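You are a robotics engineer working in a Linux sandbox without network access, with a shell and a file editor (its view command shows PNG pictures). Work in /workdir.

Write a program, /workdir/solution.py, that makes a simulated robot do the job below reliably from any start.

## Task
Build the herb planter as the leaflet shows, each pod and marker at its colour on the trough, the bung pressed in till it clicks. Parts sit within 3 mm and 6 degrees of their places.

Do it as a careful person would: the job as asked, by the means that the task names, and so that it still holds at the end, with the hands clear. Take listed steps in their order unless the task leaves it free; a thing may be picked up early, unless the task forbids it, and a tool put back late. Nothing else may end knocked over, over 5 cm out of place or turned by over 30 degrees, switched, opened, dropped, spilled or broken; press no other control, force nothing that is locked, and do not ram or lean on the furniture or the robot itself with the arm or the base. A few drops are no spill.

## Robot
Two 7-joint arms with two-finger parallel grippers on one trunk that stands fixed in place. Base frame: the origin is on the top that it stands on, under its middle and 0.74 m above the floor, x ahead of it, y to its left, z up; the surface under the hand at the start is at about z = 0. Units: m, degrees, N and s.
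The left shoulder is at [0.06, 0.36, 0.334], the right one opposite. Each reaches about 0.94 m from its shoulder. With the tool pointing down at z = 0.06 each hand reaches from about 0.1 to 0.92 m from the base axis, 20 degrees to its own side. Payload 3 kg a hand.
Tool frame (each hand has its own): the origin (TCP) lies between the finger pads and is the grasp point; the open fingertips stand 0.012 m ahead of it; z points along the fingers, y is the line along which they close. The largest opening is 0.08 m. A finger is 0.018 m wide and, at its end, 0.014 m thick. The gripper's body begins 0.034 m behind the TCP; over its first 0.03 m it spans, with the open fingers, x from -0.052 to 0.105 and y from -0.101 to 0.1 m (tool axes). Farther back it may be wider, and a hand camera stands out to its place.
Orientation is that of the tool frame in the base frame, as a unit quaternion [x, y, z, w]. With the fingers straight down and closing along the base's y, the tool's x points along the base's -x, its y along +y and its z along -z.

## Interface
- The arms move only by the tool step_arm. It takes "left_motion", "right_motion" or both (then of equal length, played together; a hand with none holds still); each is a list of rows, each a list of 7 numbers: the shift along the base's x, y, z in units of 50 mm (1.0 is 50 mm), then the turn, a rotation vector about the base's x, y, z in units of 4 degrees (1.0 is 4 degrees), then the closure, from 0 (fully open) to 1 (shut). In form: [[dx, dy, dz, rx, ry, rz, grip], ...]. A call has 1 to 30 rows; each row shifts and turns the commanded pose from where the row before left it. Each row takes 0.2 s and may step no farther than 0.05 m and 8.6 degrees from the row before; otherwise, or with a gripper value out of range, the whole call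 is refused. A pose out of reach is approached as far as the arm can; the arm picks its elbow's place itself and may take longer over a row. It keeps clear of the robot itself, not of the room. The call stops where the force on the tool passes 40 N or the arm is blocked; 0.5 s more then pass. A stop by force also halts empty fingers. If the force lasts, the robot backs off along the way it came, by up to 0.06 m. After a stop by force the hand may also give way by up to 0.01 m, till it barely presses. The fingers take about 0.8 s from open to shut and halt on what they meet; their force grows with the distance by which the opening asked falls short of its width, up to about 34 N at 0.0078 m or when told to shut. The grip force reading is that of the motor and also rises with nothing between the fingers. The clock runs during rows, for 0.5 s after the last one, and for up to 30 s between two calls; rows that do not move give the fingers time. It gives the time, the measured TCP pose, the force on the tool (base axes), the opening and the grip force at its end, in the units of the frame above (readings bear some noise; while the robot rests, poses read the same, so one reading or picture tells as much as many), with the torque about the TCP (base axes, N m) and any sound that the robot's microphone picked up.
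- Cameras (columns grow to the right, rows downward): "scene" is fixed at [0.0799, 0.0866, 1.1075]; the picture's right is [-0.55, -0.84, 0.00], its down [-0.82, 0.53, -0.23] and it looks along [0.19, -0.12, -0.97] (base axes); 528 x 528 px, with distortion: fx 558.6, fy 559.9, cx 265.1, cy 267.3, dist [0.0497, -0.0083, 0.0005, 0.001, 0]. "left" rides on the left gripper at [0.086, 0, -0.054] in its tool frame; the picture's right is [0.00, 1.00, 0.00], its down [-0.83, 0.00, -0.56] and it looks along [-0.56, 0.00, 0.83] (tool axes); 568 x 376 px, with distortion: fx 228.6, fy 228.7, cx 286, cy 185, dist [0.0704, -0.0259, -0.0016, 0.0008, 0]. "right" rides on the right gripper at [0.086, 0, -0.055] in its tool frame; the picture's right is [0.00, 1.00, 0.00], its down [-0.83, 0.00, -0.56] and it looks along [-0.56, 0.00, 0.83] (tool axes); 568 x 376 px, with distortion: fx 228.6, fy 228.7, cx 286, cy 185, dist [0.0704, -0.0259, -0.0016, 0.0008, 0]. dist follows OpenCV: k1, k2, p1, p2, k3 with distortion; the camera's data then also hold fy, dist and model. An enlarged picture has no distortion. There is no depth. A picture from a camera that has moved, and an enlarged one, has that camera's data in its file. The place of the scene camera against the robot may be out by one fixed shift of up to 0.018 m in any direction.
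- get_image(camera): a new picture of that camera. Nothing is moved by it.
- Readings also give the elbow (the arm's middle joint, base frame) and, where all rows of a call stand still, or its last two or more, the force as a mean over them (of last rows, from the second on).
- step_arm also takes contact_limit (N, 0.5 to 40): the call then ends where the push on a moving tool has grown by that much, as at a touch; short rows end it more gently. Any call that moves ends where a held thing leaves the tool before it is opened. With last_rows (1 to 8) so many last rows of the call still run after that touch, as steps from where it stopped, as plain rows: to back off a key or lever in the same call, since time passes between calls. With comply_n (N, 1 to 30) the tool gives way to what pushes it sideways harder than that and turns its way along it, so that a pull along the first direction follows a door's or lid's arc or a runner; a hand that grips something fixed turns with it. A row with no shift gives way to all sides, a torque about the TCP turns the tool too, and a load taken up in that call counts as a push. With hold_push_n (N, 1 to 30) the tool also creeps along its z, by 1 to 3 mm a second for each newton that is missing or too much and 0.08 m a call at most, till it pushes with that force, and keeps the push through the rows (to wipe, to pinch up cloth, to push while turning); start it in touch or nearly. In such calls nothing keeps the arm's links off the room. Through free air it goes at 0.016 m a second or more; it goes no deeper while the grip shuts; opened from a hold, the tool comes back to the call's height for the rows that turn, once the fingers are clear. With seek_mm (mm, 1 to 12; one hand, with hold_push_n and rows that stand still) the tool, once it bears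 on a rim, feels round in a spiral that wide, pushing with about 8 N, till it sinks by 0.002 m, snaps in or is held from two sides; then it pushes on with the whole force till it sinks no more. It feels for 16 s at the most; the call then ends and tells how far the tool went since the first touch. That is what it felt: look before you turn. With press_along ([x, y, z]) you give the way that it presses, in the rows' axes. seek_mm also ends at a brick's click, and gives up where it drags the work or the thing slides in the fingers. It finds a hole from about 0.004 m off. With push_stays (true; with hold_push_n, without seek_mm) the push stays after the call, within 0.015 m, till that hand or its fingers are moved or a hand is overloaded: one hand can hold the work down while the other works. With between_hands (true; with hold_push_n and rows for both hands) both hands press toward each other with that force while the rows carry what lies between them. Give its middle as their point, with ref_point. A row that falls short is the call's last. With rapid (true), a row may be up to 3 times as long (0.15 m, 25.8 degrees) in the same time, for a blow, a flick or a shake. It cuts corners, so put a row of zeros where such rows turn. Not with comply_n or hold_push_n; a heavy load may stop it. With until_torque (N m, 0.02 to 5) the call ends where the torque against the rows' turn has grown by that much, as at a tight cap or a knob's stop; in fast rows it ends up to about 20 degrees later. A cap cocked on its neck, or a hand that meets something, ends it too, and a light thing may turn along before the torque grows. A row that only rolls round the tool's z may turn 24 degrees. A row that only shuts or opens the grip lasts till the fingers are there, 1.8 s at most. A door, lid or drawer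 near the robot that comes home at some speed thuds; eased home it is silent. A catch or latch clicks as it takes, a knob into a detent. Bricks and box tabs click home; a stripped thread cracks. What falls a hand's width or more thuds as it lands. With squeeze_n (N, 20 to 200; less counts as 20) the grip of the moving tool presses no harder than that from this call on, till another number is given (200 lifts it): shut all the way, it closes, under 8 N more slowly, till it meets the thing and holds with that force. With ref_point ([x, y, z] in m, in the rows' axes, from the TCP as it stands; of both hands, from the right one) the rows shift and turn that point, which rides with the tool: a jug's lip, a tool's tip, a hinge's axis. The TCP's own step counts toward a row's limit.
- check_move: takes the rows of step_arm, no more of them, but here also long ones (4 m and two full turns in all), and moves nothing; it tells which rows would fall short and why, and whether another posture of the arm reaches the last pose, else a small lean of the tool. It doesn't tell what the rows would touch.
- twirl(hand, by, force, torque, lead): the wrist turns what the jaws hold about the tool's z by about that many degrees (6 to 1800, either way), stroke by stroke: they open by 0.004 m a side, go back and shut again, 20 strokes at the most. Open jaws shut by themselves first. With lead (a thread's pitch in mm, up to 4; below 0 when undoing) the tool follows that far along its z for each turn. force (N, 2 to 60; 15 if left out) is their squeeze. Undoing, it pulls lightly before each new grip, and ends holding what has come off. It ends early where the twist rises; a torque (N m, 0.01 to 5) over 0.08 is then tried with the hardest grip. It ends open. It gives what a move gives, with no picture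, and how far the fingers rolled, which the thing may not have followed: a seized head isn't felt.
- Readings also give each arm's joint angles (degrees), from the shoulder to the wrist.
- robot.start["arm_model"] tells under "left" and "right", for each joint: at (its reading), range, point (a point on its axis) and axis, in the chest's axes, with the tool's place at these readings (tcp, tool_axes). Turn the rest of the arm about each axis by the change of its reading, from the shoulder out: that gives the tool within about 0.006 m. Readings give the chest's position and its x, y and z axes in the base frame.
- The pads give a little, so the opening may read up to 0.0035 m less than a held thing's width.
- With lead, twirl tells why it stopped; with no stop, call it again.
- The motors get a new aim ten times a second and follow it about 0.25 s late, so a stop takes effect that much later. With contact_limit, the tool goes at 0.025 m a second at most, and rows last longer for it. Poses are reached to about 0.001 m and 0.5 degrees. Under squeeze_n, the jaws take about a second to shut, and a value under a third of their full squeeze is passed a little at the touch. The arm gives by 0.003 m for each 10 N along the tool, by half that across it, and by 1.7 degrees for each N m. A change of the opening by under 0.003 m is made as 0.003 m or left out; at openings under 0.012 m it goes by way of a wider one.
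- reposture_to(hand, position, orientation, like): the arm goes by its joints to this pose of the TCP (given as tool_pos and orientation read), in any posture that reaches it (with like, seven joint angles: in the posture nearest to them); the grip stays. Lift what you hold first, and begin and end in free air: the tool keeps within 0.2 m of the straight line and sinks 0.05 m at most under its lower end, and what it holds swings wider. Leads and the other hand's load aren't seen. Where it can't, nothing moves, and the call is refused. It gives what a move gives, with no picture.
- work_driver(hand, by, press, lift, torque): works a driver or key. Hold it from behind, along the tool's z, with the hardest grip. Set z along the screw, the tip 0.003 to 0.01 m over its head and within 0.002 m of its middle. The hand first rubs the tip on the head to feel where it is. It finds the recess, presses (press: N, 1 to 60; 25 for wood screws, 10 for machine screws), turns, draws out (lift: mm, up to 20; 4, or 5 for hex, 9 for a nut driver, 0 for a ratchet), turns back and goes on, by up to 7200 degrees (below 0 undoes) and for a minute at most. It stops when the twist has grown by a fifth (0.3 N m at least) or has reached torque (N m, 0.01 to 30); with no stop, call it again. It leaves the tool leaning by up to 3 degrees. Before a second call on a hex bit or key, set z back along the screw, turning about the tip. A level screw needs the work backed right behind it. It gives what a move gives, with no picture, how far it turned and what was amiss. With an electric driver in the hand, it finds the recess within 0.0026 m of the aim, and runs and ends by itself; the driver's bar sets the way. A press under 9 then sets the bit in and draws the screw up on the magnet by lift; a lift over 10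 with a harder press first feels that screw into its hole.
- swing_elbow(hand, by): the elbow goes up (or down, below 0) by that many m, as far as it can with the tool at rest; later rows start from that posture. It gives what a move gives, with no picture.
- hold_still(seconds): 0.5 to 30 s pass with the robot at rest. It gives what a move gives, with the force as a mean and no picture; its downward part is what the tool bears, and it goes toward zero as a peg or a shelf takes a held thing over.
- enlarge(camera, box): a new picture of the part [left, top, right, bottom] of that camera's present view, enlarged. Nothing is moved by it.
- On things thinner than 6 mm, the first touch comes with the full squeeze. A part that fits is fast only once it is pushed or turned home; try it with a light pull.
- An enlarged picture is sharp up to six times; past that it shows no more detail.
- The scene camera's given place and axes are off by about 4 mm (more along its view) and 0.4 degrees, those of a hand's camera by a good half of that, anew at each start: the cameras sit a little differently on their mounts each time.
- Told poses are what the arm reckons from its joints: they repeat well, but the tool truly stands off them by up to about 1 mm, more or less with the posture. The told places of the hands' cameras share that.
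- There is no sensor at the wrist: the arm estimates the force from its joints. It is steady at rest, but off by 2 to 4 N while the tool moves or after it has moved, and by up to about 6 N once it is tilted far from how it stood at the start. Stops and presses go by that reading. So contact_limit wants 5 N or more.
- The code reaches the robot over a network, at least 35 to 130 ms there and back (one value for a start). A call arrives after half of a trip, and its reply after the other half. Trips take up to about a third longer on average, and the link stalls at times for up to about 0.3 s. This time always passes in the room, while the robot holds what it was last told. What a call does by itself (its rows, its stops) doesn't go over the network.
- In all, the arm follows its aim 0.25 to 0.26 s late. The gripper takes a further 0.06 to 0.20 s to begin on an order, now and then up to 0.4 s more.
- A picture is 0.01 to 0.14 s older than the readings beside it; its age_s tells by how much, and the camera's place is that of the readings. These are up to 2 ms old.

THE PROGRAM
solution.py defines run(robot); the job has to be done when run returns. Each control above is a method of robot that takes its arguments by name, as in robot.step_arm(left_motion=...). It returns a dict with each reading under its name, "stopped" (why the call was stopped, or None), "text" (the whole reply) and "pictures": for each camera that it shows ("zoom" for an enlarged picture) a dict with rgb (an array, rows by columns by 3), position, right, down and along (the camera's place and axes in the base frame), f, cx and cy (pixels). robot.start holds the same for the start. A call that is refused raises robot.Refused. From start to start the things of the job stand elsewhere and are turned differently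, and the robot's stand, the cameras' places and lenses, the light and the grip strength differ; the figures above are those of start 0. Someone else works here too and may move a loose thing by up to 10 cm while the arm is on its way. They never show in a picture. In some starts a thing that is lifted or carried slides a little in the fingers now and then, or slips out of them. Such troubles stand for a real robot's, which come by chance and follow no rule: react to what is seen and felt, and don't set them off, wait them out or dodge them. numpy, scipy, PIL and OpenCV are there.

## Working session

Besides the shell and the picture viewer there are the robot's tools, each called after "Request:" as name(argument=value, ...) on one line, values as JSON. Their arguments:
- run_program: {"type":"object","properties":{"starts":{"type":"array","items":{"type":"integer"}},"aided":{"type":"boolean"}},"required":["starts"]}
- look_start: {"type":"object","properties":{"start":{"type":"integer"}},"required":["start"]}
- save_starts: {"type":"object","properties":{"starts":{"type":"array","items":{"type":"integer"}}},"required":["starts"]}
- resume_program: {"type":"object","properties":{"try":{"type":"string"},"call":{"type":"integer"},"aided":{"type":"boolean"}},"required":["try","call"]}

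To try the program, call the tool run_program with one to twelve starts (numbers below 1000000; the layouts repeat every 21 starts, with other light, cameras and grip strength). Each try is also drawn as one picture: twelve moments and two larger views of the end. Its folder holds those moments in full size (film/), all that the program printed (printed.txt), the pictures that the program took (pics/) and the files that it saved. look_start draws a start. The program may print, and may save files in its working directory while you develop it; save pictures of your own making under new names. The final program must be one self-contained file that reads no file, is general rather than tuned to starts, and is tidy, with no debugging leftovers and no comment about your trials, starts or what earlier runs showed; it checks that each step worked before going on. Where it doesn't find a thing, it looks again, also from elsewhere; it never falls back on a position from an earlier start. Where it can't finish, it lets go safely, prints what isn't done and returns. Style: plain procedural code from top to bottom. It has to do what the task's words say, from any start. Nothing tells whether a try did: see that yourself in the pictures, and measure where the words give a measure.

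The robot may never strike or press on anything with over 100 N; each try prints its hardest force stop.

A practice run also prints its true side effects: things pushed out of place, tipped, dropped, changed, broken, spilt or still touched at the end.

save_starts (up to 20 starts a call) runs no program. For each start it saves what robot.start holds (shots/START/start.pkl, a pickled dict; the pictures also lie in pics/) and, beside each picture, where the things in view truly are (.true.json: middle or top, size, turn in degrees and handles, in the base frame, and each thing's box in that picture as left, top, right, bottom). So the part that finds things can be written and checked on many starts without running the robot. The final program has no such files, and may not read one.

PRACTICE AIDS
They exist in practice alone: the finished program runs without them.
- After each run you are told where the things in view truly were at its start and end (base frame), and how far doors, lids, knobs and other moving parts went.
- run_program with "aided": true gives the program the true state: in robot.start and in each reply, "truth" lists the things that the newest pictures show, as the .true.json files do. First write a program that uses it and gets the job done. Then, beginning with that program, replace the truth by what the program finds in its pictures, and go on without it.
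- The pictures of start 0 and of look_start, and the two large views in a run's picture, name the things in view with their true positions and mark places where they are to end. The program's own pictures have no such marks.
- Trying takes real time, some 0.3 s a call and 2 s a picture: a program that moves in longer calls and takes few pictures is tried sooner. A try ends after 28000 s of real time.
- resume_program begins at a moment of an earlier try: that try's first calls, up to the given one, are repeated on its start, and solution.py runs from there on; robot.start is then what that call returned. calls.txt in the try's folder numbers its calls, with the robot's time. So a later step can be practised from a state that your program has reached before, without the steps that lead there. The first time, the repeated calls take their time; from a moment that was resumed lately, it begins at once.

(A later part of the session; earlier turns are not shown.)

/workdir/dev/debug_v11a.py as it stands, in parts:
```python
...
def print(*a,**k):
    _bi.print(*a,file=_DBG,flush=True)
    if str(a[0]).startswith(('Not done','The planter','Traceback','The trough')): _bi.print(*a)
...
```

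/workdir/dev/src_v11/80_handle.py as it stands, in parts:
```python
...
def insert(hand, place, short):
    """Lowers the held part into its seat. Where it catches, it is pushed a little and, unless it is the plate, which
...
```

```bash
cd /workdir; cat src/55_colour.py src/75_survey.py src/50_cam.py; cat dev/lib.py
```

```text
# ---------------------------------------------------------------- colours

# Ranges of log(red / green), log(blue / green) and log brightness for each colour, and how soft their ends are.
COLOURS = {
    'trough': [(-0.12, 0.01, -0.50, -0.20, 3.3, 6, 0.025)],
    'cream': [(0.05, 0.18, -0.36, -0.17, 4.3, 6, 0.02), (-0.02, 0.12, -0.25, 0.03, 5.47, 6, 0.02)],
    'white': [(-0.03, 0.04, -0.08, 0.03, 5.2, 6, 0.02), (0.0, 0.12, -0.22, -0.05, 5.42, 6, 0.02)],
    'black': [(-0.03, 0.14, -0.2, 0.0, 0, 3.6, 0.03), (0.04, 0.13, -0.16, -0.04, 0, 4.7, 0.025)],
    'brown': [(0.15, 0.36, -0.45, -0.15, 0, 4.2, 0.03)],
    'wood': [(0.22, 0.42, -0.7, -0.38, 4.1, 5.4, 0.04)],
    'teal': [(-0.5, -0.19, -0.12, 0.16, 3.3, 5.5, 0.025)],
    'green': [(-0.8, -0.33, -1.0, -0.42, 0, 6, 0.06)],
    'purple': [(0.22, 0.65, 0.28, 0.75, 0, 6, 0.06)],
    'yellow': [(0.0, 0.4, -1.9, -0.85, 3.3, 6, 0.06)],
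    'orange': [(0.5, 0.9, -1.1, -0.45, 3.3, 6, 0.06)],
    'red': [(0.85, 1.4, -0.42, -0.05, 3.3, 6, 0.06)],
}
TROUGH_TINT = np.array([-0.025, -0.27])
WARMER = np.array([0.045, -0.03])


def tint_of(rgb):
    logs = np.log(rgb + np.float32(8))
    return logs[..., 0] - logs[..., 1], logs[..., 2] - logs[..., 1], logs.sum(-1) / 3


def likeness(view, colour, rgb):
    """From 0 to 1, how well some pixels of a view match a colour."""
    red, blue, light = tint_of(rgb)
    cast = np.float32(now['colour cast'][view['hand']] + view.get('tinge', 0))
    best = 0
    for *ends, softness in COLOURS[colour]:
        excess = sum(((value - np.clip(value, low, high)) / soft) ** 2 for value, low, high, soft
                     in zip((red - cast[0], blue - cast[1], light), ends[::2], ends[1::2], (softness, softness, 0.1)))
        best = np.maximum(best, np.exp(-0.5 * excess))
    return best


def colour_map(view, colour):
    """Where a view shows a colour; black has to be darker than its surroundings, which a broad shadow is not."""
    like = likeness(view, colour, view['smooth'])
    if colour == 'black':
        light = tint_of(cv2.GaussianBlur(view['smooth'], (0, 0), 1.5))[2]
        size = int(min(75 * view['f'] / view['told'][2, 3], 200))
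        like *= np.clip((cv2.morphologyEx(light, cv2.MORPH_CLOSE, np.ones((size, size))) - light) / 0.3, 0, 1)
    return like


def edge_weight(view, colour, contrast, inside, outside):
    """How much a step in a picture looks like the border of a piece of this colour."""
    if colour in ('glass', 'teal'):
        return 0.8 * contrast ** 2 / (contrast ** 2 + 0.03 ** 2)
    if colour == 'clear':
        veiled = np.where(outside.mean(-1) < 55, inside[..., 1] > outside[..., 1], inside[..., 0] < outside[..., 0])
        return 0.8 * veiled * contrast ** 2 / (contrast ** 2 + 0.04 ** 2)
    match = likeness(view, colour, inside) * (1 - 0.5 * likeness(view, colour, outside))
    return contrast ** 2 / (contrast ** 2 + 0.07 ** 2) * (0.3 + 0.7 * match)


def balance_colours(views, trough):
    """Takes each camera's colour cast from the top of the trough."""
    spots = carry(trough, [(u, v, TOP) for u in np.arange(-155, 156, 10) for v in (45, -47)])
    for hand in HANDS:
        samples = []
        for view in views:
            pixels = project(view, spots)
            if view['hand'] == hand:
                columns, rows = pixels[in_picture(view, pixels)].round().astype(int).T
                samples.extend(view['smooth'][rows, columns])
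        samples = np.array([sample for sample in samples if 60 < sample[1] < 235])
        if len(samples) > 10:
            now['colour cast'][hand] = np.clip(np.median(tint_of(samples)[:2], axis=1) - TROUGH_TINT, -0.12, 0.12)
# ---------------------------------------------------------------- looking round

# The hand, the point that it looks at (in the mat's frame), and the bearing, slant and distance of its view.
VIEWPOINTS = [('left', (0, 20, 40), 0, 42, 340), ('left', (-60, 0, 40), -90, 12, 400),
              ('left', (-200, -30, 40), 180, 15, 390), ('right', (250, 0, 40), 0, 25, 400),
              ('right', (290, 0, 40), 70, 8, 420), ('right', (40, 0, 40), 100, 30, 380),
              ('right', (230, -20, 40), 180, 15, 400)]
MORE_VIEWPOINTS = [('right', (0, -50, 30), 15, 45, 300), ('right', (150, -170, 0), -150, 10, 340),
                   ('left', (-280, 0, 30), 20, 25, 360), ('left', (-120, -160, 0), 160, 10, 340),
                   ('right', (400, 30, 0), -40, 20, 380), ('left', (0, 110, 30), -90, 0, 330)]

# The heights at which a fallen part is sought: in the trough, wedged beside it, on it and on the plate.
LEDGES = (SEAT_HEIGHTS['post'][0], 31, 45, 58, TOP, SEAT_HEIGHTS['dome'][0])
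SEARCH_ORDER = ['plate', 'bar', 'post', 'float', 'tube', 'pod', 'marker', 'bung', 'dome', 'basket']


def views_from(hand, target, bearing, slant, reach):
    return wide_views(hand) if aim_camera(hand, np.array(target, float), bearing, slant, reach) else []


def views_over_mat(hand, target, *sight):
    return views_from(hand, carry(now['mat'], target), *sight)


def locate_lost(views, floors):
    kinds = dict.fromkeys(part['kind'] for part in lost_parts())
    for kind in sorted(kinds, key=lambda kind: SEARCH_ORDER.index(family(kind))):
        locate(views, [part for part in lost_parts() if part['kind'] == kind], floors)


def sight_trough(hands):
    """Looks down from high up, with one hand after the other, until the trough is seen; gives the views and it."""
    views = []
    for hand, (target, bearing) in zip(hands, (((330, -90, 30), 0), ((330, 60, 30), -60), ((330, -240, 30), 60))):
        views += views_from(hand, target, bearing, 5, 470)
        trough = find_trough(views) if views else None
        if trough is not None:
            return views, trough
    return views, None


def survey():
    """Finds the trough, the leaflet and the parts, and gives the order of the herbs' labels; None if that fails."""
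    now.update({'trough': None, 'fixtures': UNSEEN, 'ruled out': [], 'camera fix': dict.fromkeys(HANDS, np.eye(4)),
                'colour cast': dict.fromkeys(HANDS, np.zeros(2))})
    for part in now['parts']:
        part['pose'] = None
    views, trough = sight_trough(('left', 'left', 'right'))
    if trough is None:
        return None
    now['mat'] = trough
    for viewpoint in VIEWPOINTS:
        views += views_over_mat(*viewpoint)
    balance_colours(views, trough)
    now['mat'] = now['trough'] = calibrate(views, trough)
    balance_colours(views, now['trough'])
    fixtures = placed(now['mat'], GROUND + HOLDERS) + [find_leaflet(views)]
    for viewpoint in MORE_VIEWPOINTS + [None]:
        now['fixtures'] = fixtures
        locate_lost(views, (0, MAT_TOP))
        herbs = read_labels(views)
        if viewpoint is None or (herbs and not lost_parts()):
            return herbs
        now['fixtures'] = fixtures + UNSEEN[:2]
        views += views_over_mat(*viewpoint)


def regain_trough(hand):
    """Finds the trough anew after it has been moved."""
    _, trough = sight_trough([hand] * 3)
    if trough is None:
        raise Setback('the trough is nowhere to be seen')
    set_trough(trough @ frame(axes=rot(2, 180 * (trough[:3, 0] @ now['trough'][:3, 0] < 0))))


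def hands_for(spot):
    """The hands, the one on the side of a spot first."""
    return HANDS if spot[1] > now['mat'][1, 3] else HANDS[::-1]


def examine(part):
    """Looks closely at a part that has been seen from afar; if it is not there after all, that place is ruled out."""
    middle = box_of(part).mean(0)
    views = list(islice(views_round(part, hands_for(middle)), 2))
    if not views:
        return True
    score, pose = grounded(views, part, *best_rest(views, part, part['pose'], (0, MAT_TOP) + LEDGES))
    if credible(views, part, score, pose):
        part['pose'] = levelled(part['kind'], pose)
        return True
    now['ruled out'].append((part['kind'], middle))
    part['pose'] = None
    return False


def find_lost(views, floors):
    """Looks in some views for the lost parts and examines what it finds, a few times over if that proves wrong."""
    for _ in range(3):
        lost = lost_parts()
        locate_lost(views, floors)
        if all([examine(part) for part in lost if part['pose'] is not None]):
            return


def search(part):
    """Looks for a lost part: round the place where it was last seen, then everywhere."""
    last = part['last pose']
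    spot = carry(now['mat'], [0, 0, 0]) if last is None else carry(last, middle_of(part['kind']))
    spot[2] = 30
    near, far = hands_for(spot)
    inward = -90 if near == 'left' else 90
    sights = [(near, spot, inward, 5, 340), (near, spot, 0, 25, 340), (near, spot, 180, 15, 340),
              (far, spot, -inward, 15, 380)]
    sights += [(hand, carry(now['mat'], target), *sight) for hand, target, *sight in VIEWPOINTS + MORE_VIEWPOINTS]
    views, now['ruled out'] = [], []
    part['searches'] += 1
    for count, sight in enumerate(sights, 1):
        views += views_from(*sight)
        for floors in ((0, MAT_TOP), LEDGES) if count in (2, 4, 8, 11, len(sights)) and views else ():
            find_lost(views, floors)
            if part['pose'] is not None:
                return True
    return False
# ---------------------------------------------------------------- taking pictures

MOUNT = {hand: frame([85.65, 0, height], rot(2, 90) @ rot(0, -34.2))
         for hand, height in (('left', -54.6), ('right', -53.7))}


def camera_of(view):
    return view['told'] @ now['camera fix'][view['hand']]


def project(view, points, camera=None):
    local = carry(inverse(camera_of(view) if camera is None else camera), points)
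    return view['centre'] + view['f'] * local[..., :2] / np.maximum(local[..., 2:], 1e-3)


def in_picture(view, pixels, border=2):
    return ((pixels > border) & (pixels < np.array(view['rgb'].shape[1::-1]) - 1 - border)).all(-1)


def make_view(hand, picture, opening):
    axes = Rotation.from_matrix(np.array([picture['right'], picture['down'], picture['along']]).T).as_matrix()
    told = frame(1000 * np.array(picture['position']), axes)
    return {'hand': hand, 'told': told, 'tool': told @ inverse(MOUNT[hand]), 'opening': opening, 'f': picture['f'],
            'centre': np.array([picture['cx'], picture['cy']]), 'rgb': np.asarray(picture['rgb']),
            'smooth': cv2.GaussianBlur(np.float32(picture['rgb']), (0, 0), 0.7)}


def photograph(hand, window):
    """An enlarged picture of a window (left, top, right, bottom) of a hand's camera."""
    picture = now['robot'].enlarge(camera=hand, box=[float(v) for v in window])['pictures']['zoom']
    view = make_view(hand, picture, opening_of(hand))
    now['seen tool'][hand] = view['tool']
    now['tool offset'][hand] = view['tool'][:3, 3] - 1000 * reading(hand, 'tool_pos')
    return view


def close_up(hand, points, spare=8):
    """A picture that just takes in these points, with some mm to spare."""
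    lens = now['lens'][hand]
    size = np.array(lens['rgb'].shape[1::-1], float)
    local = carry(inverse(tool_of(hand) @ MOUNT[hand] @ now['camera fix'][hand]), points)
    flat = np.clip(local[:, :2] / np.maximum(local[:, 2:], 10), -1.3, 1.3)
    square = (flat ** 2).sum(1, keepdims=True)
    swell = 1 + lens['dist'][0] * square + lens['dist'][1] * square ** 2
    pixels = [lens['cx'], lens['cy']] + lens['f'] * flat * swell
    low, high = np.clip(pixels.min(0), 0, size), np.clip(pixels.max(0), 0, size)
    extent = high - low + 2 * spare * lens['f'] / max(np.median(local[:, 2]), 60)
    half = size / 2 * np.clip((extent / size).max(), 1 / 6, 1)
    middle = np.clip((low + high) / 2, half, size - half)
    return photograph(hand, np.concatenate([np.maximum(middle - half, 0), np.minimum(middle + half, size)]))


def wide_views(hand):
    """Two pictures that cover all that a hand's camera sees beyond its fingers."""
    height, width = now['lens'][hand]['rgb'].shape[:2]
    return [photograph(hand, [left, 0, left + width * 2 // 3, height * 2 // 3]) for left in (0, width - width * 2 // 3)]


def aim_camera(hand, target, bearing, slant, reach, leeway=25):
    """Brings a hand's camera to look at a point: toward a bearing, slanting from the vertical, from a distance."""
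    poses, costs = [], []
    for swerve in np.arange(-leeway, leeway + 1, 12.5 if leeway < 60 else 20):
        for lean, back in ((0, 0), (-10, 0), (10, 0), (0, 50), (-10, 50), (20, 50)):
            sight = rot(2, bearing + swerve) @ rot(1, -slant - lean) @ -UP
            axes = rot(2, bearing + swerve) @ rot(1, 21 - slant - lean) @ DOWN
            poses.append(frame(target - (reach + back) * sight - axes @ MOUNT[hand][:3, 3], axes))
            costs.append(3 * abs(swerve) / leeway + abs(lean) / 5 + back / 20)
    joints = best_posture(hand, poses, costs)
    if joints is None or not travel(hand, joints):
        return False
    play(hand, [np.zeros(6)])
    return True


def views_round(part, hands):
    """Close pictures of a part, each from another side; first from where least of it is hidden."""
    middle, reach, solids = box_of(part).mean(0), 130 + span_of(part['kind']), solids_around(part)
    points = carry(part['pose'], surface_of(part['kind'])[::11])
    sights = [(hidden(solids, middle + reach * rot(2, bearing) @ rot(1, -slant) @ UP, points).mean()
               + abs(bearing) / 900 + abs(slant - 32) / 200, bearing, slant)
              for bearing in range(-135, 181, 45) for slant in (12, 32)]
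    taken = []
    for _, bearing, slant in sorted(sights):
        if all(abs(wrapped(bearing - other)) > 60 for other in taken):
            hand = next((hand for hand in hands if aim_camera(hand, middle, bearing, slant, reach)), None)
            if hand:
                taken.append(bearing)
                yield close_up(hand, box_of(part), 25)
import glob,pickle,sys,time
sys.path.insert(0,'/workdir/dev')
from show import grid
for _f in sorted(glob.glob('/workdir/src/*.py')): exec(compile(open(_f).read(),_f,'exec'))
np.set_printoptions(precision=2,suppress=True,linewidth=170)
STARTS=[0,1,3,4,5,6,8,9,11,12,14,17]
def reset():
    now.clear(); now['colour cast']={h:np.zeros(2) for h in HANDS}; now['parts']=[]; now['camera fix']={h:np.eye(4) for h in HANDS}
    now['ruled out']=[]; now.update(trough=None,fixtures=[],held={h:None for h in HANDS},missed={h:[] for h in HANDS})
def prep(v):
    v['smooth']=cv2.GaussianBlur(np.float32(v['rgb']),(0,0),0.7); return v
def survey_of(s):
    V,t=pickle.load(open(f'/workdir/runs/012_start{s}/survey.pkl','rb'))
    return [prep(v) for p in V for v in p],t
def kind_of(n):
    for a,b in (('basil','green'),('thyme','purple'),('chives','yellow')):
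        if a in n: return n.replace(a,b)
    return n.split()[-1]
def draw(v,items,hiders=(),flip=True,scale=1):
    im=cv2.resize(v['rgb'][:,:,::-1].copy(),None,fx=scale,fy=scale,interpolation=cv2.INTER_CUBIC)
    for kind,pose in items:
        eye=camera_of(v)[:3,3]; P,T,N,C=outline(kind,pose,eye)
        P=P[(P-eye)@camera_of(v)[:3,2]>10]
        if len(P): P=P[~hidden(list(hiders)+hand_solids(v['tool'],v['opening']),eye,P)]
        for a in (project(v,P)+.5)*scale-.5:
            if abs(a).max()<5000: cv2.circle(im,(int(a[0]*16),int(a[1]*16)),14,(255,0,255),-1,cv2.LINE_AA,4)
    return im[::-1,::-1].copy() if flip else im
def pv(p): return np.concatenate([p[:3,3],[angle(p[:3,2],UP),heading(p[:3,0])]])
def load_run(d):
    d=d if d.startswith('runs') else sorted(glob.glob('/workdir/runs/'+d+'*'))[0]
    L=pickle.load(open(d+'/log.pkl','rb')); L['files']=sorted(glob.glob(d+'/pics/*_zoom.png'),key=lambda f:int(f.split('/')[-1].split('_')[0])); return L
def view_of(L,i):
    v=dict(L['views'][i]); v['rgb']=cv2.imread(L['files'][i])[:,:,::-1].copy(); v['id']=i; return prep(v)
def restore(L,e):
    reset(); now.update(pickle.loads(pickle.dumps(e['state']))); return [view_of(L,i) for i in e['views']],now['parts'][e['idx']]
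def label(im,t): cv2.putText(im,t,(5,18),0,.55,(0,255,255),2); return im
```

View /workdir/runs/074_start183/film.png

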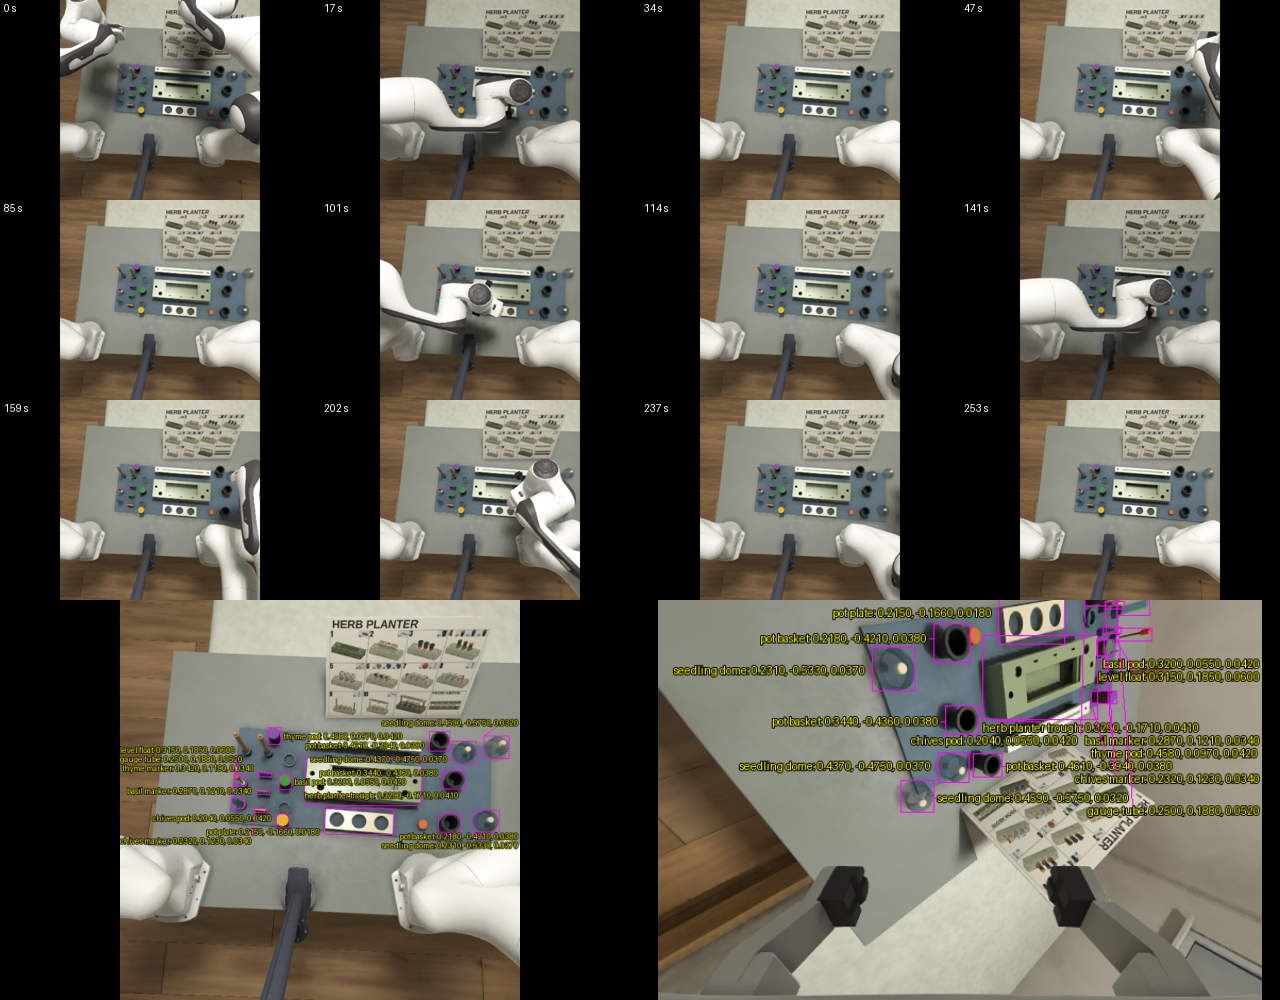

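```bash
cd /workdir; cat runs/074_start183/calls.txt | cut -c1-110 | head -70; cat dev/show.py; python3 - <<'E'
import sys,glob,cv2
sys.path.insert(0,'dev')
from show import grid
fs=sorted(glob.glob('runs/074_start183/pics/*zoom.png'))
print(len(fs),[f.split('/')[-1][:3] for f in fs])
import numpy as np
ims=[cv2.resize(cv2.imread(f)[::-1,::-1],None,fx=.55,fy=.55) for f in fs[:20]]
rows=[np.hstack(ims[i:i+4]) for i in range(0,20,4)]
cv2.imwrite('dev/v.png',np.vstack(rows))
E
```

```text
1 3.2 s reposture_to
2 5.2 s reposture_to
3 6.0 s step_arm
4 6.2 s enlarge
5 6.3 s enlarge
6 17.5 s reposture_to
7 18.3 s step_arm
8 18.5 s enlarge
9 18.6 s enlarge
10 22.1 s reposture_to
11 22.9 s step_arm
12 23.1 s enlarge
13 23.2 s enlarge
14 25.4 s reposture_to
15 27.5 s reposture_to
16 28.3 s step_arm
17 28.5 s enlarge
18 28.7 s enlarge
19 30.8 s reposture_to
20 33.6 s reposture_to
21 36.7 s reposture_to
22 37.6 s step_arm
23 37.7 s enlarge
24 37.9 s enlarge
25 40.3 s reposture_to
26 41.1 s step_arm
27 41.3 s enlarge
28 41.4 s enlarge
29 43.1 s reposture_to
30 44.0 s step_arm
31 44.1 s enlarge
32 44.3 s enlarge
33 46.9 s reposture_to
34 47.7 s step_arm
35 47.9 s enlarge
36 48.0 s enlarge
37 79.6 s reposture_to
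38 80.5 s step_arm
39 80.7 s enlarge
40 80.8 s enlarge
41 85.3 s reposture_to
42 88.6 s reposture_to
43 90.7 s reposture_to
44 91.5 s step_arm
45 91.7 s enlarge
46 91.9 s enlarge
47 93.2 s reposture_to
48 96.1 s reposture_to
49 99.0 s reposture_to
50 100.3 s reposture_to
51 101.2 s step_arm
52 101.3 s enlarge
53 101.5 s enlarge
54 103.1 s reposture_to
55 105.5 s reposture_to
56 107.8 s reposture_to
57 111.7 s reposture_to
58 114.2 s reposture_to
59 115.1 s step_arm
60 115.2 s enlarge
61 115.4 s enlarge
62 118.0 s reposture_to
63 120.8 s reposture_to
64 123.7 s reposture_to
65 125.3 s step_arm
66 125.5 s enlarge
67 125.6 s enlarge
68 128.4 s reposture_to
69 129.2 s step_arm
70 129.4 s enlarge
import pickle,sys,cv2,numpy as np
def grid(ims,n=3,path='dev/v.png',scale=1):
    h=max(i.shape[0] for i in ims); w=max(i.shape[1] for i in ims)
    ims=[cv2.copyMakeBorder(i,0,h-i.shape[0],0,w-i.shape[1],cv2.BORDER_CONSTANT) for i in ims]
    while len(ims)%n: ims.append(np.zeros_like(ims[0]))
    g=np.vstack([np.hstack(ims[i:i+n]) for i in range(0,len(ims),n)])
    if scale!=1: g=cv2.resize(g,None,fx=scale,fy=scale,interpolation=cv2.INTER_AREA)
    cv2.imwrite(path,g)
if __name__=='__main__':
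    L={e['name']:e for e in pickle.load(open(sys.argv[1],'rb'))}
    ims=[]
    for n in sys.argv[2:]:
        im=L[n]['pic']['rgb'][::-1,::-1,::-1].copy(); cv2.putText(im,n,(5,20),0,.6,(0,255,255),2); ims.append(im)
    grid(ims,3 if len(ims)>4 else 2)
52 ['005', '006', '010', '011', '015', '016', '021', '022', '028', '029', '033', '034', '037', '038', '042', '043', '047', '048', '055', '056', '064', '065', '074', '075', '081', '082', '086', '087', '091', '092', '095', '096', '101', '102', '108', '109', '112', '113', '116', '117', '121', '122', '126', '127', '133', '134', '140', '141', '150', '151', '156', '157']
```

View /workdir/dev/v.png

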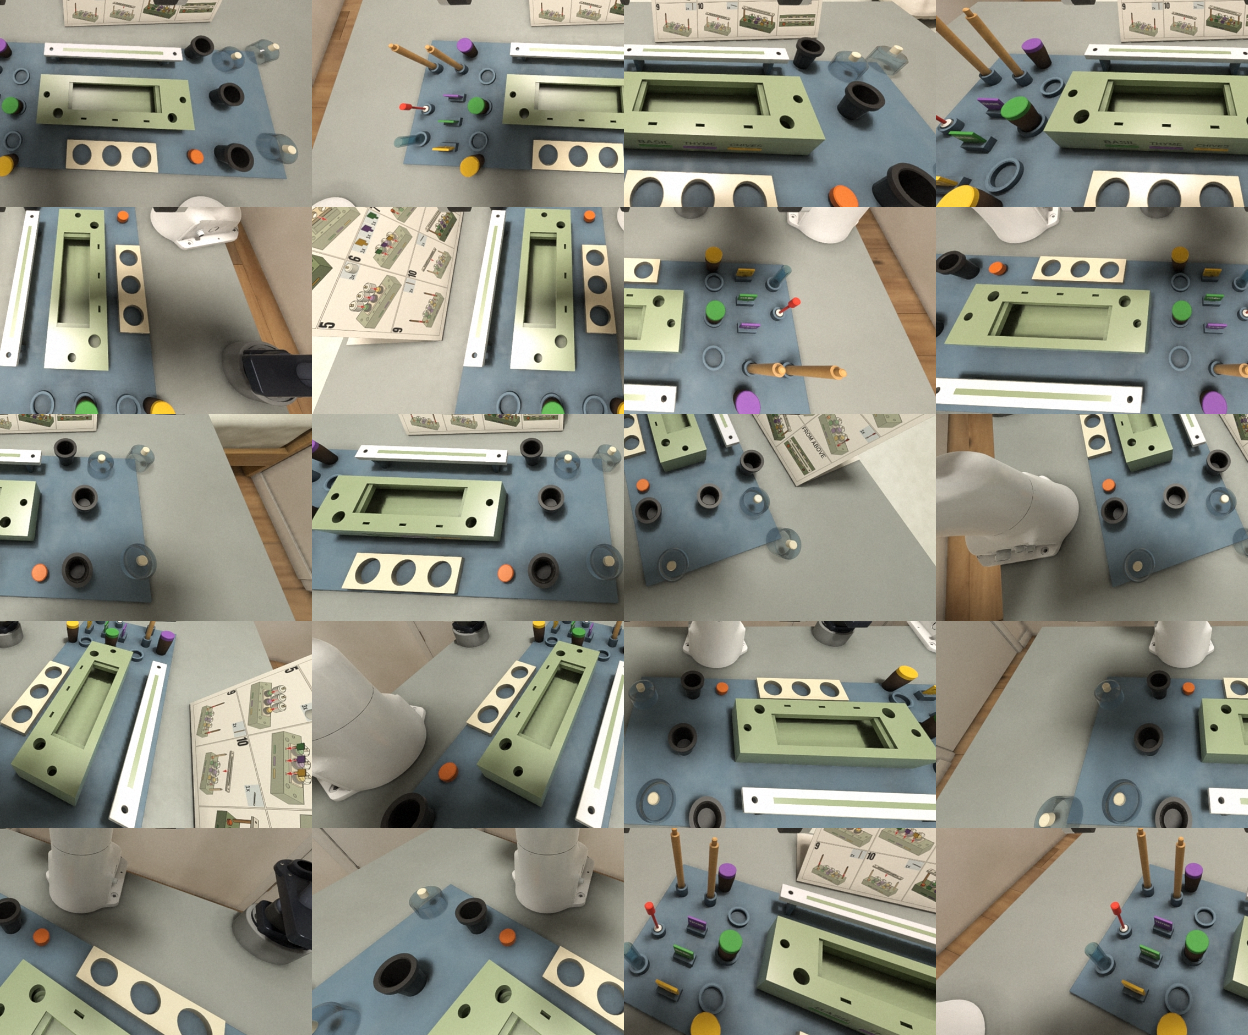

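```bash
cd /workdir; cat runs/074_start183/pics/010_zoom.json; cat src/90_run.py; python3 - <<'E'
import cv2,numpy as np
a=cv2.imread('runs/074_start183/pics/010_zoom.png')[::-1,::-1]
b=cv2.imread('runs/074_start183/pics/011_zoom.png')[::-1,::-1]
print(a.shape)
a=cv2.resize(a[215:315,0:380],None,fx=3,fy=3,interpolation=cv2.INTER_CUBIC)
cv2.imwrite('dev/v.png',np.vstack([a,np.clip(a*2.5,0,255).astype('uint8')]))
E
```

```text
{"position": [0.1694, -0.171, 0.3255], "right": [0.0022, 1.0, -0.0002], "down": [0.7053, -0.0013, 0.7089], "along": [0.7089, -0.0017, -0.7053], "f": 353.6, "cx": 427.7, "cy": 276.1, "age_s": 0.019}# ---------------------------------------------------------------- the job

MOST_GOES = 16

# After how many steps the planter is looked over, before the next ones cover or hem in these parts, and at the end.
STAGES = [(4, ('basket',)), (7, ('pod',)), (18, STANDING), (19, STANDING)]


def steps_for(herbs):
    """The leaflet's steps in their order: the kind of part and its place on the trough."""
    pots = [(k * PITCH, 8) for k in (-1, 0, 1)]
    steps = [('plate', (0, 8)),
             *[('basket', pot) for pot in pots],
             *[(herb + ' pod', pot) for herb, pot in zip(herbs, pots)],
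             *[('dome', pot) for pot in pots],
             *[(herb + ' marker', (pot[0], -39)) for herb, pot in zip(herbs, pots)],
             ('bung', (-121, -30)), ('tube', (121, -30)), ('float', (121, -30)),
             *[('post', place) for place in POST_PLACES],
             ('bar', (0, 8))]
    return [{'kind': kind, 'place': place, 'spare': False, 'goes': 0} for kind, place in steps]


def parts_for(step):
    """The loose parts that could serve a step, after a search for any that have gone missing."""
    for part in lost_parts():
        if part['pose'] is None and not part['searches']:
            search(part)
    parts = [part for part in now['parts'] if part['kind'] == step['kind'] and part['seat'] is None]
    if all(part['pose'] is None for part in parts) and parts[0]['searches'] < 3:
        search(parts[0])
    if all(part['pose'] is None for part in parts):
        raise Setback('the %s is nowhere to be seen' % step['kind'])
    return [part for part in parts if part['pose'] is not None]


def move_part(plan):
    """Takes a part and puts it at its goal; if that fails three times, it is set down."""
    part, hand, step = plan['part'], plan['hand'], plan['goal']['step']
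    take(plan)
    for _ in range(3):
        if now['held'][hand]:
            attempt(put, hand, seat_goal(part, step) if step else plan['goal'])
    if now['held'][hand]:
        set_down(hand)


def bring_part(step):
    """Makes one move toward having a part at a step's seat, unless one has already fallen into place. To redo an
    earlier step, the bar has to come off first."""
    parts, bar = parts_for(step), now['parts'][-1]
    for part in parts:
        if sits_at(step, part['pose']):
            part.update(seat=step, checked=False)
            return
    if step['kind'] != 'bar' and bar['pose'] is not None and bar['pose'][2, 3] > 2 * TOP:
        bar['seat'], parts = None, [bar]
        plan = plan_to_spot(bar)
    else:
        plan = plan_step(step, parts)
    if plan is None:
        lose(parts[0], 'cannot be taken as it seems to lie')
    move_part(plan)


def try_step(step):
    """One go at a step: brings a part if its seat is empty, and checks the one that is there."""
    if not parts_at(step):
        bring_part(step)
    for part in parts_at(step):
        if part['kind'] != 'bung':
            confirm(part)
        elif not any(attempt(press_home, part, push) or has_clicked() for push in BUNG_PUSHES):
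            lose(part, 'does not go home')
        part['checked'] = True


def steps_left(steps):
    return [step for step in steps if not any(part['checked'] for part in parts_at(step))]


def work_through(steps):
    """Works on the first step that is not done, until none is left or one has had too many goes; tells which."""
    while steps_left(steps):
        step = steps_left(steps)[0]
        if step['goes'] == MOST_GOES:
            return False
        step['goes'] += 1
        attempt(try_step, step)
    return True


def build(steps):
    """Does the steps in stages. After each, a camera goes to where the whole planter shows, and what no longer sits
    at its seat is put back. Gives the steps that are left."""
    for count, families in STAGES:
        if not work_through(steps[:count]):
            break
        travel('right', REST)
        aim_camera('left', carry(now['trough'], (0, 0, 100)), 0, 38, 290)
        doubt(families)
    work_through(steps)
    return steps_left(steps)


def finish(left):
    """Frees and parks the hands, and tells what is left to do."""
    for hand in HANDS:
        if now['held'][hand]:
            attempt(set_down, hand)
        rise(hand)
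        travel(hand, REST)
    print('Not done: %s.' % ', '.join(step['kind'] for step in left) if left else 'The planter is built.')


def begin(robot):
    now.clear()
    now.update({'robot': robot, 'trough': None, 'fixtures': UNSEEN, 'lens': robot.start['pictures'], 'heard': '',
                'missed': {hand: [] for hand in HANDS}, 'closure': dict.fromkeys(HANDS, 0),
                'held': dict.fromkeys(HANDS), 'tool offset': dict.fromkeys(HANDS, np.zeros(3))})
    now['parts'] = [{'kind': step['kind'], 'pose': None, 'last pose': None, 'seat': None, 'checked': False,
                     'bound for': None, 'has stuck': False, 'searches': 1, 'shifts': 0} for step in steps_for(HERBS)]
    note(robot.start)
    now['aim'] = {hand: tool_of(hand) for hand in HANDS}


def run(robot):
    begin(robot)
    travel('right', REST)
    herbs = survey() or survey()
    if herbs is None:
        print('The trough or its labels could not be made out.')
    finish(build(steps_for(herbs)) if herbs else steps_for(HERBS))
(377, 568, 3)
```

View /workdir/dev/v.png

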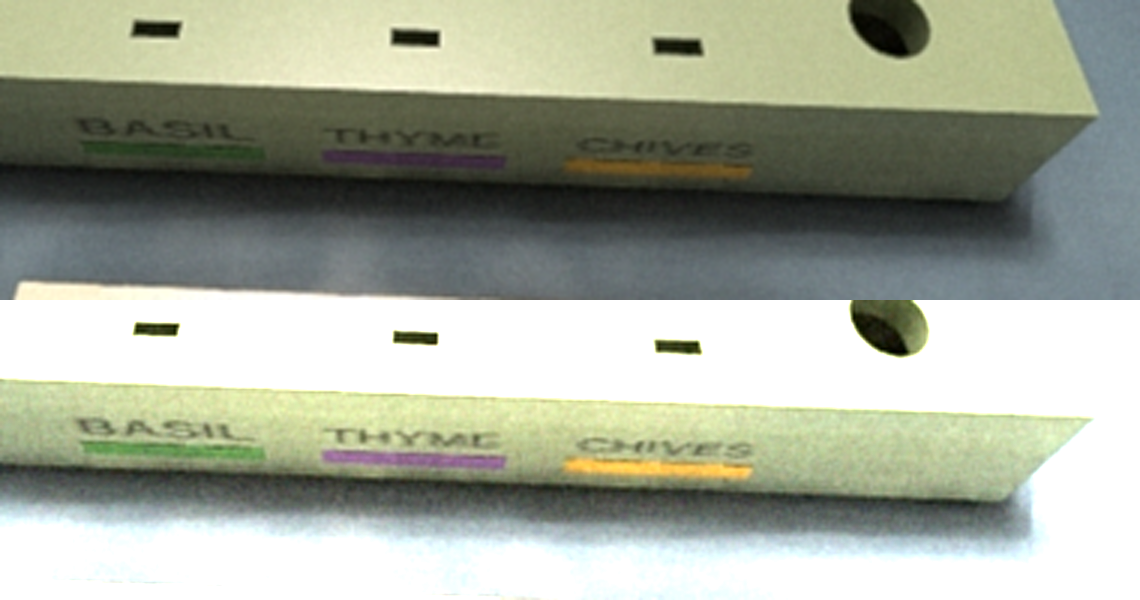

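```bash
cd /workdir; cat dev/spot.py; cat src/60_fit.py
```

```text
# usage: spot.py RUN x,y,z [x,y,z ...] [from=N] : crops round points in all of a run's pictures
import sys,glob,json,cv2,numpy as np
sys.path.insert(0,'/workdir/dev')
from show import grid
d=sys.argv[1]; pts=[np.array(a.split(','),float) for a in sys.argv[2:] if ',' in a]
opt=dict(a.split('=') for a in sys.argv[2:] if '=' in a)
times=[l.split()[1] for l in open(d+'/calls.txt') if 'enlarge' in l]
files=sorted(glob.glob(d+'/pics/*_zoom.png'),key=lambda f:int(f.split('/')[-1].split('_')[0]))
ims=[]; S=int(opt.get('s',150))
for k,P in enumerate(pts):
  for i,f in enumerate(files):
    if not float(opt.get('from',0))<=float(times[i])<=float(opt.get('to',1e9)): continue
    c=json.load(open(f[:-3]+'json')); c=c.get('camera',c) if isinstance(c.get('camera'),dict) else c
    R=np.array([c['right'],c['down'],c['along']]); l=R@(P-1000*np.array(c['position']))
    if l[2]<20: continue
    im=cv2.imread(f); x,y=np.array([c['cx'],c['cy']])+c['f']*l[:2]/l[2]; r=int(float(opt.get('r',45))*c['f']/l[2])
    if not(-r*.4<x<im.shape[1]+r*.4 and -r*.4<y<im.shape[0]+r*.4): continue
    b=2*r+2; im=cv2.copyMakeBorder(im,b,b,b,b,cv2.BORDER_CONSTANT); x,y=int(x)+b,int(y)+b
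    im=cv2.resize(im[y-r:y+r,x-r:x+r],(S,S),interpolation=cv2.INTER_AREA)[::-1,::-1].copy()
    cv2.putText(im,'%d:%d %ss'%(k,i,times[i].split('.')[0]),(3,14),0,.45,(0,255,255),1); ims.append(im)
print(len(ims)); grid(ims,1250//S)
# ---------------------------------------------------------------- fitting a part's outline to pictures

# Kinds of parts whose edges show also where the same colour lies on both sides.
CREASED = ('bung', 'marker')


def piece_edges(solid, eye):
    """Points and directions along the rims, edges and outlines of one solid."""
    shape, at, size = solid
    lines, points, tangents = [], [], []
    heights = [-size[2], size[2]] if size[2] > 0.1 else [size[2]]
    if shape == 'box':
        corners = np.array([(-1, -1), (1, -1), (1, 1), (-1, 1)]) * size[:2]
        lines += [([*corners[k - 1], z], [*corners[k], z]) for k in range(4) for z in heights]
        lines += [([*corner, -size[2]], [*corner, size[2]]) for corner in corners]
    else:
        for z in heights:
            radius = size[int(z > 0)]
            around = np.linspace(0, 2 * np.pi, int(14 + 1.3 * radius), endpoint=False)
            points.append(np.stack([radius * np.cos(around), radius * np.sin(around), np.full(len(around), z)], 1))
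            tangents.append(np.stack([-np.sin(around), np.cos(around), 0 * around], 1))
        x, y, z = (eye - at[:3, 3]) @ at[:3, :3]
        cosine = (size[:2].mean() + z * (size[1] - size[0]) / (2 * size[2])) / np.hypot(x, y)
        if abs(cosine) < 1:
            for a in np.arctan2(y, x) + np.array([-1, 1]) * np.arccos(cosine):
                lines.append([[r * np.cos(a), r * np.sin(a), z] for r, z in zip(size[:2], (-size[2], size[2]))])
    for start, end in np.array(lines):
        length = np.linalg.norm(end - start)
        if length > 3:
            count = int(1.6 * length ** 0.55)
            points.append(start + ((np.arange(count) + 1) / (count + 1))[:, None] * (end - start))
            tangents.append(np.tile((end - start) / length, (count, 1)))
    return carry(at, np.vstack(points)), np.vstack(tangents) @ at[:3, :3].T


def outline(kind, pose, eye):
    """The edges of a part that show from the eye: points, tangents, outward normals and the colour inside."""
    colours = np.array([colour for colour, _ in PIECES[kind]] + ['none'])
    solids = placed(pose, [solid for _, solid in PIECES[kind]])
    edges = [piece_edges(solid, eye) for solid in solids]
    owner = np.concatenate([[k] * len(points) for k, (points, _) in enumerate(edges)])
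    points, tangents = (np.vstack(column) for column in zip(*edges))
    normals = unit(np.cross(points - eye, tangents))
    probes = unit(np.vstack([points - 0.15 * normals, points + 0.15 * normals]) - eye)
    ranges = np.linalg.norm(points - eye, axis=1)
    depths = np.array([ray_entry(solid, eye, probes) for solid in solids] + [np.full(len(probes), 1e6)])
    clear = np.isin(colours, ('clear', 'glass'))
    depths[np.ix_(clear, np.tile(~clear[owner], 2))] = np.inf
    first, depths = depths.argmin(0).reshape(2, -1), depths.min(0).reshape(2, -1)
    flipped = first[0] != owner
    normals[flipped] *= -1
    inner, outer = np.where(flipped, first[::-1], first)
    beyond = np.where(flipped, depths[0], depths[1]) - ranges
    distinct = (colours[inner] != colours[outer]) | (beyond > 4) | (family(kind) in CREASED)
    keep = (inner == owner) & (beyond > -0.8) & distinct
    marks = colours[owner] == 'mark'
    normals[marks] *= -1
    inside = colours[np.where(marks, outer, owner)]
    keep &= inside != 'none'
    return points[keep], tangents[keep], normals[keep], inside[keep]


def hand_solids(tool, opening):
    """The gripper, for telling what it hides."""
    solids = [box([-22, -102, -110], [22, 102, -33]), box([-54, -18, -90], [-28, 18, -43])]
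    for side in (1, -1):
        solids += [slab(21, 17, -7, 13, 0, side * (opening / 2 + 6.5)),
                   slab(22, 18, -19, -7, 0, side * (opening / 2 + 14)),
                   slab(22, 22, -34, -19, 0, side * (opening / 2 + 17))]
    return placed(tool, solids)


def edge_candidates(view, kind, pose, hiders, reach):
    """For each visible edge point of a part, the four likeliest steps in the picture within reach (mm) of it."""
    camera = camera_of(view)
    eye = camera[:3, 3]
    points, tangents, normals, colours = outline(kind, pose, eye)
    keep = in_picture(view, project(view, points, camera), 3) & ((points - eye) @ camera[:3, 2] > 20)
    keep[keep] = ~hidden(hiders + hand_solids(view['tool'], view['opening']), eye, points[keep] + 0.7 * normals[keep])
    if keep.sum() < 4:
        return None
    points, tangents, normals, colours = points[keep], tangents[keep], normals[keep], colours[keep]
    pixels = project(view, points, camera)
    across = (project(view, points + 0.1 * normals, camera) - pixels) * 10
    along = unit(project(view, points + 0.1 * tangents, camera) - pixels)
    pixel_size = 1 / np.linalg.norm(across, axis=1)
    count = int(np.clip(reach / np.median(pixel_size), 4, 60) / 0.7) + 4
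    offsets = 0.7 * np.arange(-count, count + 1) * pixel_size[:, None]
    grid = pixels[:, None] + offsets[..., None] * across[:, None]
    profile = sum(cv2.remap(view['smooth'], np.float32(grid + k * along[:, None]), None, cv2.INTER_LINEAR,
                            borderMode=cv2.BORDER_REPLICATE) for k in (-1.3, 0, 1.3)) / 3
    slope = np.linalg.norm(profile[:, 2:] - profile[:, :-2], axis=2)
    before, middle, after = slope[:, 2:-4], slope[:, 3:-3], slope[:, 4:-2]
    peak = np.clip((before - after) / (before - 2 * middle + after - 1e-6), -1, 1)
    places = offsets[:, 4:-4] + 0.35 * pixel_size[:, None] * peak
    inside, outside = profile[:, 1:-7], profile[:, 7:-1]
    contrast = middle / (profile[:, 4:-4].mean(2) + 25)
    weights = np.zeros(middle.shape)
    for colour in set(colours):
        rows = colours == colour
        weights[rows] = edge_weight(view, colour, contrast[rows], inside[rows], outside[rows])
    weights *= (middle > before) & (middle >= after)
    best = np.argsort(-weights * np.exp(-0.3 * (places / reach) ** 2), axis=1)[:, :4]
    return {'points': points, 'normals': normals, 'places': np.take_along_axis(places, best, 1),
            'weights': np.take_along_axis(weights, best, 1), 'blur': np.hypot(0.6 * pixel_size, 0.12)}


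def shows(view, points):
    """Whether the box round these points reaches into a view."""
    pixels = project(view, points)
    return (pixels.max(0) > 0).all() and (pixels.min(0) < view['rgb'].shape[1::-1]).all()


def joined(matches):
    return {key: np.concatenate([match[key] for match in matches]) for key in matches[0]}


def motion_rates(match, pivot):
    """How each edge point moves outward with the shifts and turns of a frame."""
    lever = np.cross(match['points'] - pivot[:3, 3], match['normals'])
    return np.hstack([match['normals'] @ pivot[:3, :3], np.radians(lever @ pivot[:3, :3])])


def agreement(match, moves, width):
    """For each set of outward moves and each edge point, how well its candidates agree with the move."""
    misses = (match['places'] - moves[..., None]) / np.hypot(match['blur'], width)[:, None]
    return match['weights'] / (1 + 0.5 * misses ** 2) ** 2


def search_motion(match, rates, spread, slack):
    """The motion within its spread that most edge points agree on, by narrowing random trials."""
    chance = np.random.default_rng(1)
    some = slice(None, None, 1 + len(rates) // 260)
    match, rates = {key: value[some] for key, value in match.items()}, rates[some]
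    middle, scatter = np.zeros(len(spread)), np.diag(spread ** 2)
    for _ in range(5):
        trials = chance.multivariate_normal(middle, scatter, 350, method='cholesky')
        trials[0] = middle
        width = np.hypot(slack, 0.35 * np.sqrt(((rates @ scatter) * rates).sum(1).mean()))
        prior = 1 - 0.012 * ((trials / spread) ** 2).sum(1)
        scores = agreement(match, trials @ rates.T, width).max(-1).mean(-1) * prior
        elite = trials[np.argsort(-scores)[:18]]
        middle, scatter = elite[:9].mean(0), np.cov(elite.T) + 0.08 * scatter
    return middle


def settle_motion(match, rates, spread, motion, origin, slack):
    """Robust least squares from a first motion."""
    index = np.arange(len(rates))
    for width in slack + np.array([0.8, 0.5, 0.3, 0.15, 0.05, 0, 0]):
        votes = agreement(match, rates @ motion, width)
        pick = votes.argmax(1)
        weights = votes[index, pick] / (match['blur'] ** 2 + slack ** 2) * min(1, 3 * len(spread) ** 2 / len(rates))
        information = rates.T @ (weights[:, None] * rates) + np.diag(spread ** -2)
        motion = np.linalg.solve(information, rates.T @ (weights * match['places'][index, pick]) + origin / spread ** 2)
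    return motion


def matches_in(views, kind, pose, hiders, reach):
    return list(filter(None, (edge_candidates(view, kind, pose, hiders, reach) for view in views)))


def fit_once(views, kind, pose, spread, hiders, pivot, slack):
    total, score, count = np.zeros(6), 0, 0
    reach = 2 * spread[:3].max() + np.radians(2 * spread[3:].max()) * min(span_of(kind), 120) / 2 + 1
    for stage, reach in enumerate((reach, reach / 3 + 1, 1.5)):
        matches = matches_in(views, kind, pose, hiders, reach)
        if not matches:
            return 0, pose, 0
        match = joined(matches)
        rates = motion_rates(match, pivot)
        motion = search_motion(match, rates, spread / (1 + 2 * stage), slack) if stage < 2 else np.zeros(6)
        motion = settle_motion(match, rates, spread, motion, -total, slack)
        step = pivot @ frame(motion[:3], turn(motion[3:])) @ inverse(pivot)
        pose, pivot, total = trued(step @ pose), shifted(pivot, pivot[:3, :3] @ motion[:3]), total + motion
        score, count = agreement(match, rates @ motion, slack + 0.15).max(1).mean(), len(rates)
    return score, pose, count


def fit(views, kind, pose, spreads, hiders, pivot=None, slack=0.3):
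    """Fits a part to pictures from a first pose, once for each spread by which that may be off (three shifts, three
    turns of the pivot frame). Gives the share of its outline that is found, the pose, and how many points show."""
    views = [view for view in views if shows(view, carry(pose, corners_of(kind)))]
    score, count = 1, 0
    for spread in np.array(spreads, float):
        if score > 0.1:
            about = frame(carry(pose, middle_of(kind))) if pivot is None else pivot
            score, pose, count = fit_once(views, kind, pose, spread, hiders, about, slack)
    return score, pose, count


def own_evidence(views, kind, pose, rival, hiders):
    """How well the views show those edges of a part in a pose that would lie elsewhere in a rival pose."""
    matches = matches_in(views, kind, pose, hiders, 1.5)
    if not matches:
        return 0
    match = joined(matches)
    moves = ((carry(rival @ inverse(pose), match['points']) - match['points']) * match['normals']).sum(1)
    votes = agreement(match, 0 * moves, 0.3).max(1)[np.abs(moves) > 1.6]
    return votes.sum() / (len(votes) + 8)


def outdoes(views, kind, rival, expected, hiders):
    """Whether the pictures speak clearly for a rival pose of a part rather than for the expected one."""
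    evidence = own_evidence(views, kind, expected, rival, hiders)
    margin = 0.25 if kind == 'dome' else 0.15
    return own_evidence(views, kind, rival, expected, hiders) > max(1.35 * evidence, evidence + margin)


def calibrate(views, trough):
    """Finds the trough's pose together with how each hand's camera sits on its mount."""
    spread = np.array([8, 8, 0.5, 0.1, 0.1, 3] + [2, 2, 2, 0.3, 0.3, 0.3] * 2)
    total = np.zeros(18)
    for reach, slack in ((10, 3), (6, 1.5), (3, 0.6), (2, 0.3)):
        matches, rates = [], []
        for view in views:
            match = edge_candidates(view, 'trough', trough, [], reach)
            if match:
                own = -motion_rates(match, camera_of(view))
                mounts = [own * (view['hand'] == hand) for hand in HANDS]
                matches.append(match)
                rates.append(np.hstack([motion_rates(match, trough)] + mounts))
        motion = settle_motion(joined(matches), np.vstack(rates), spread, np.zeros(18), -total, slack)
        total += motion
        steps = [frame(step[:3], turn(step[3:])) for step in motion.reshape(3, 6)]
        trough = trough @ steps[0]
        for hand, step in zip(HANDS, steps[1:]):
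            now['camera fix'][hand] = now['camera fix'][hand] @ step
    return trough
```

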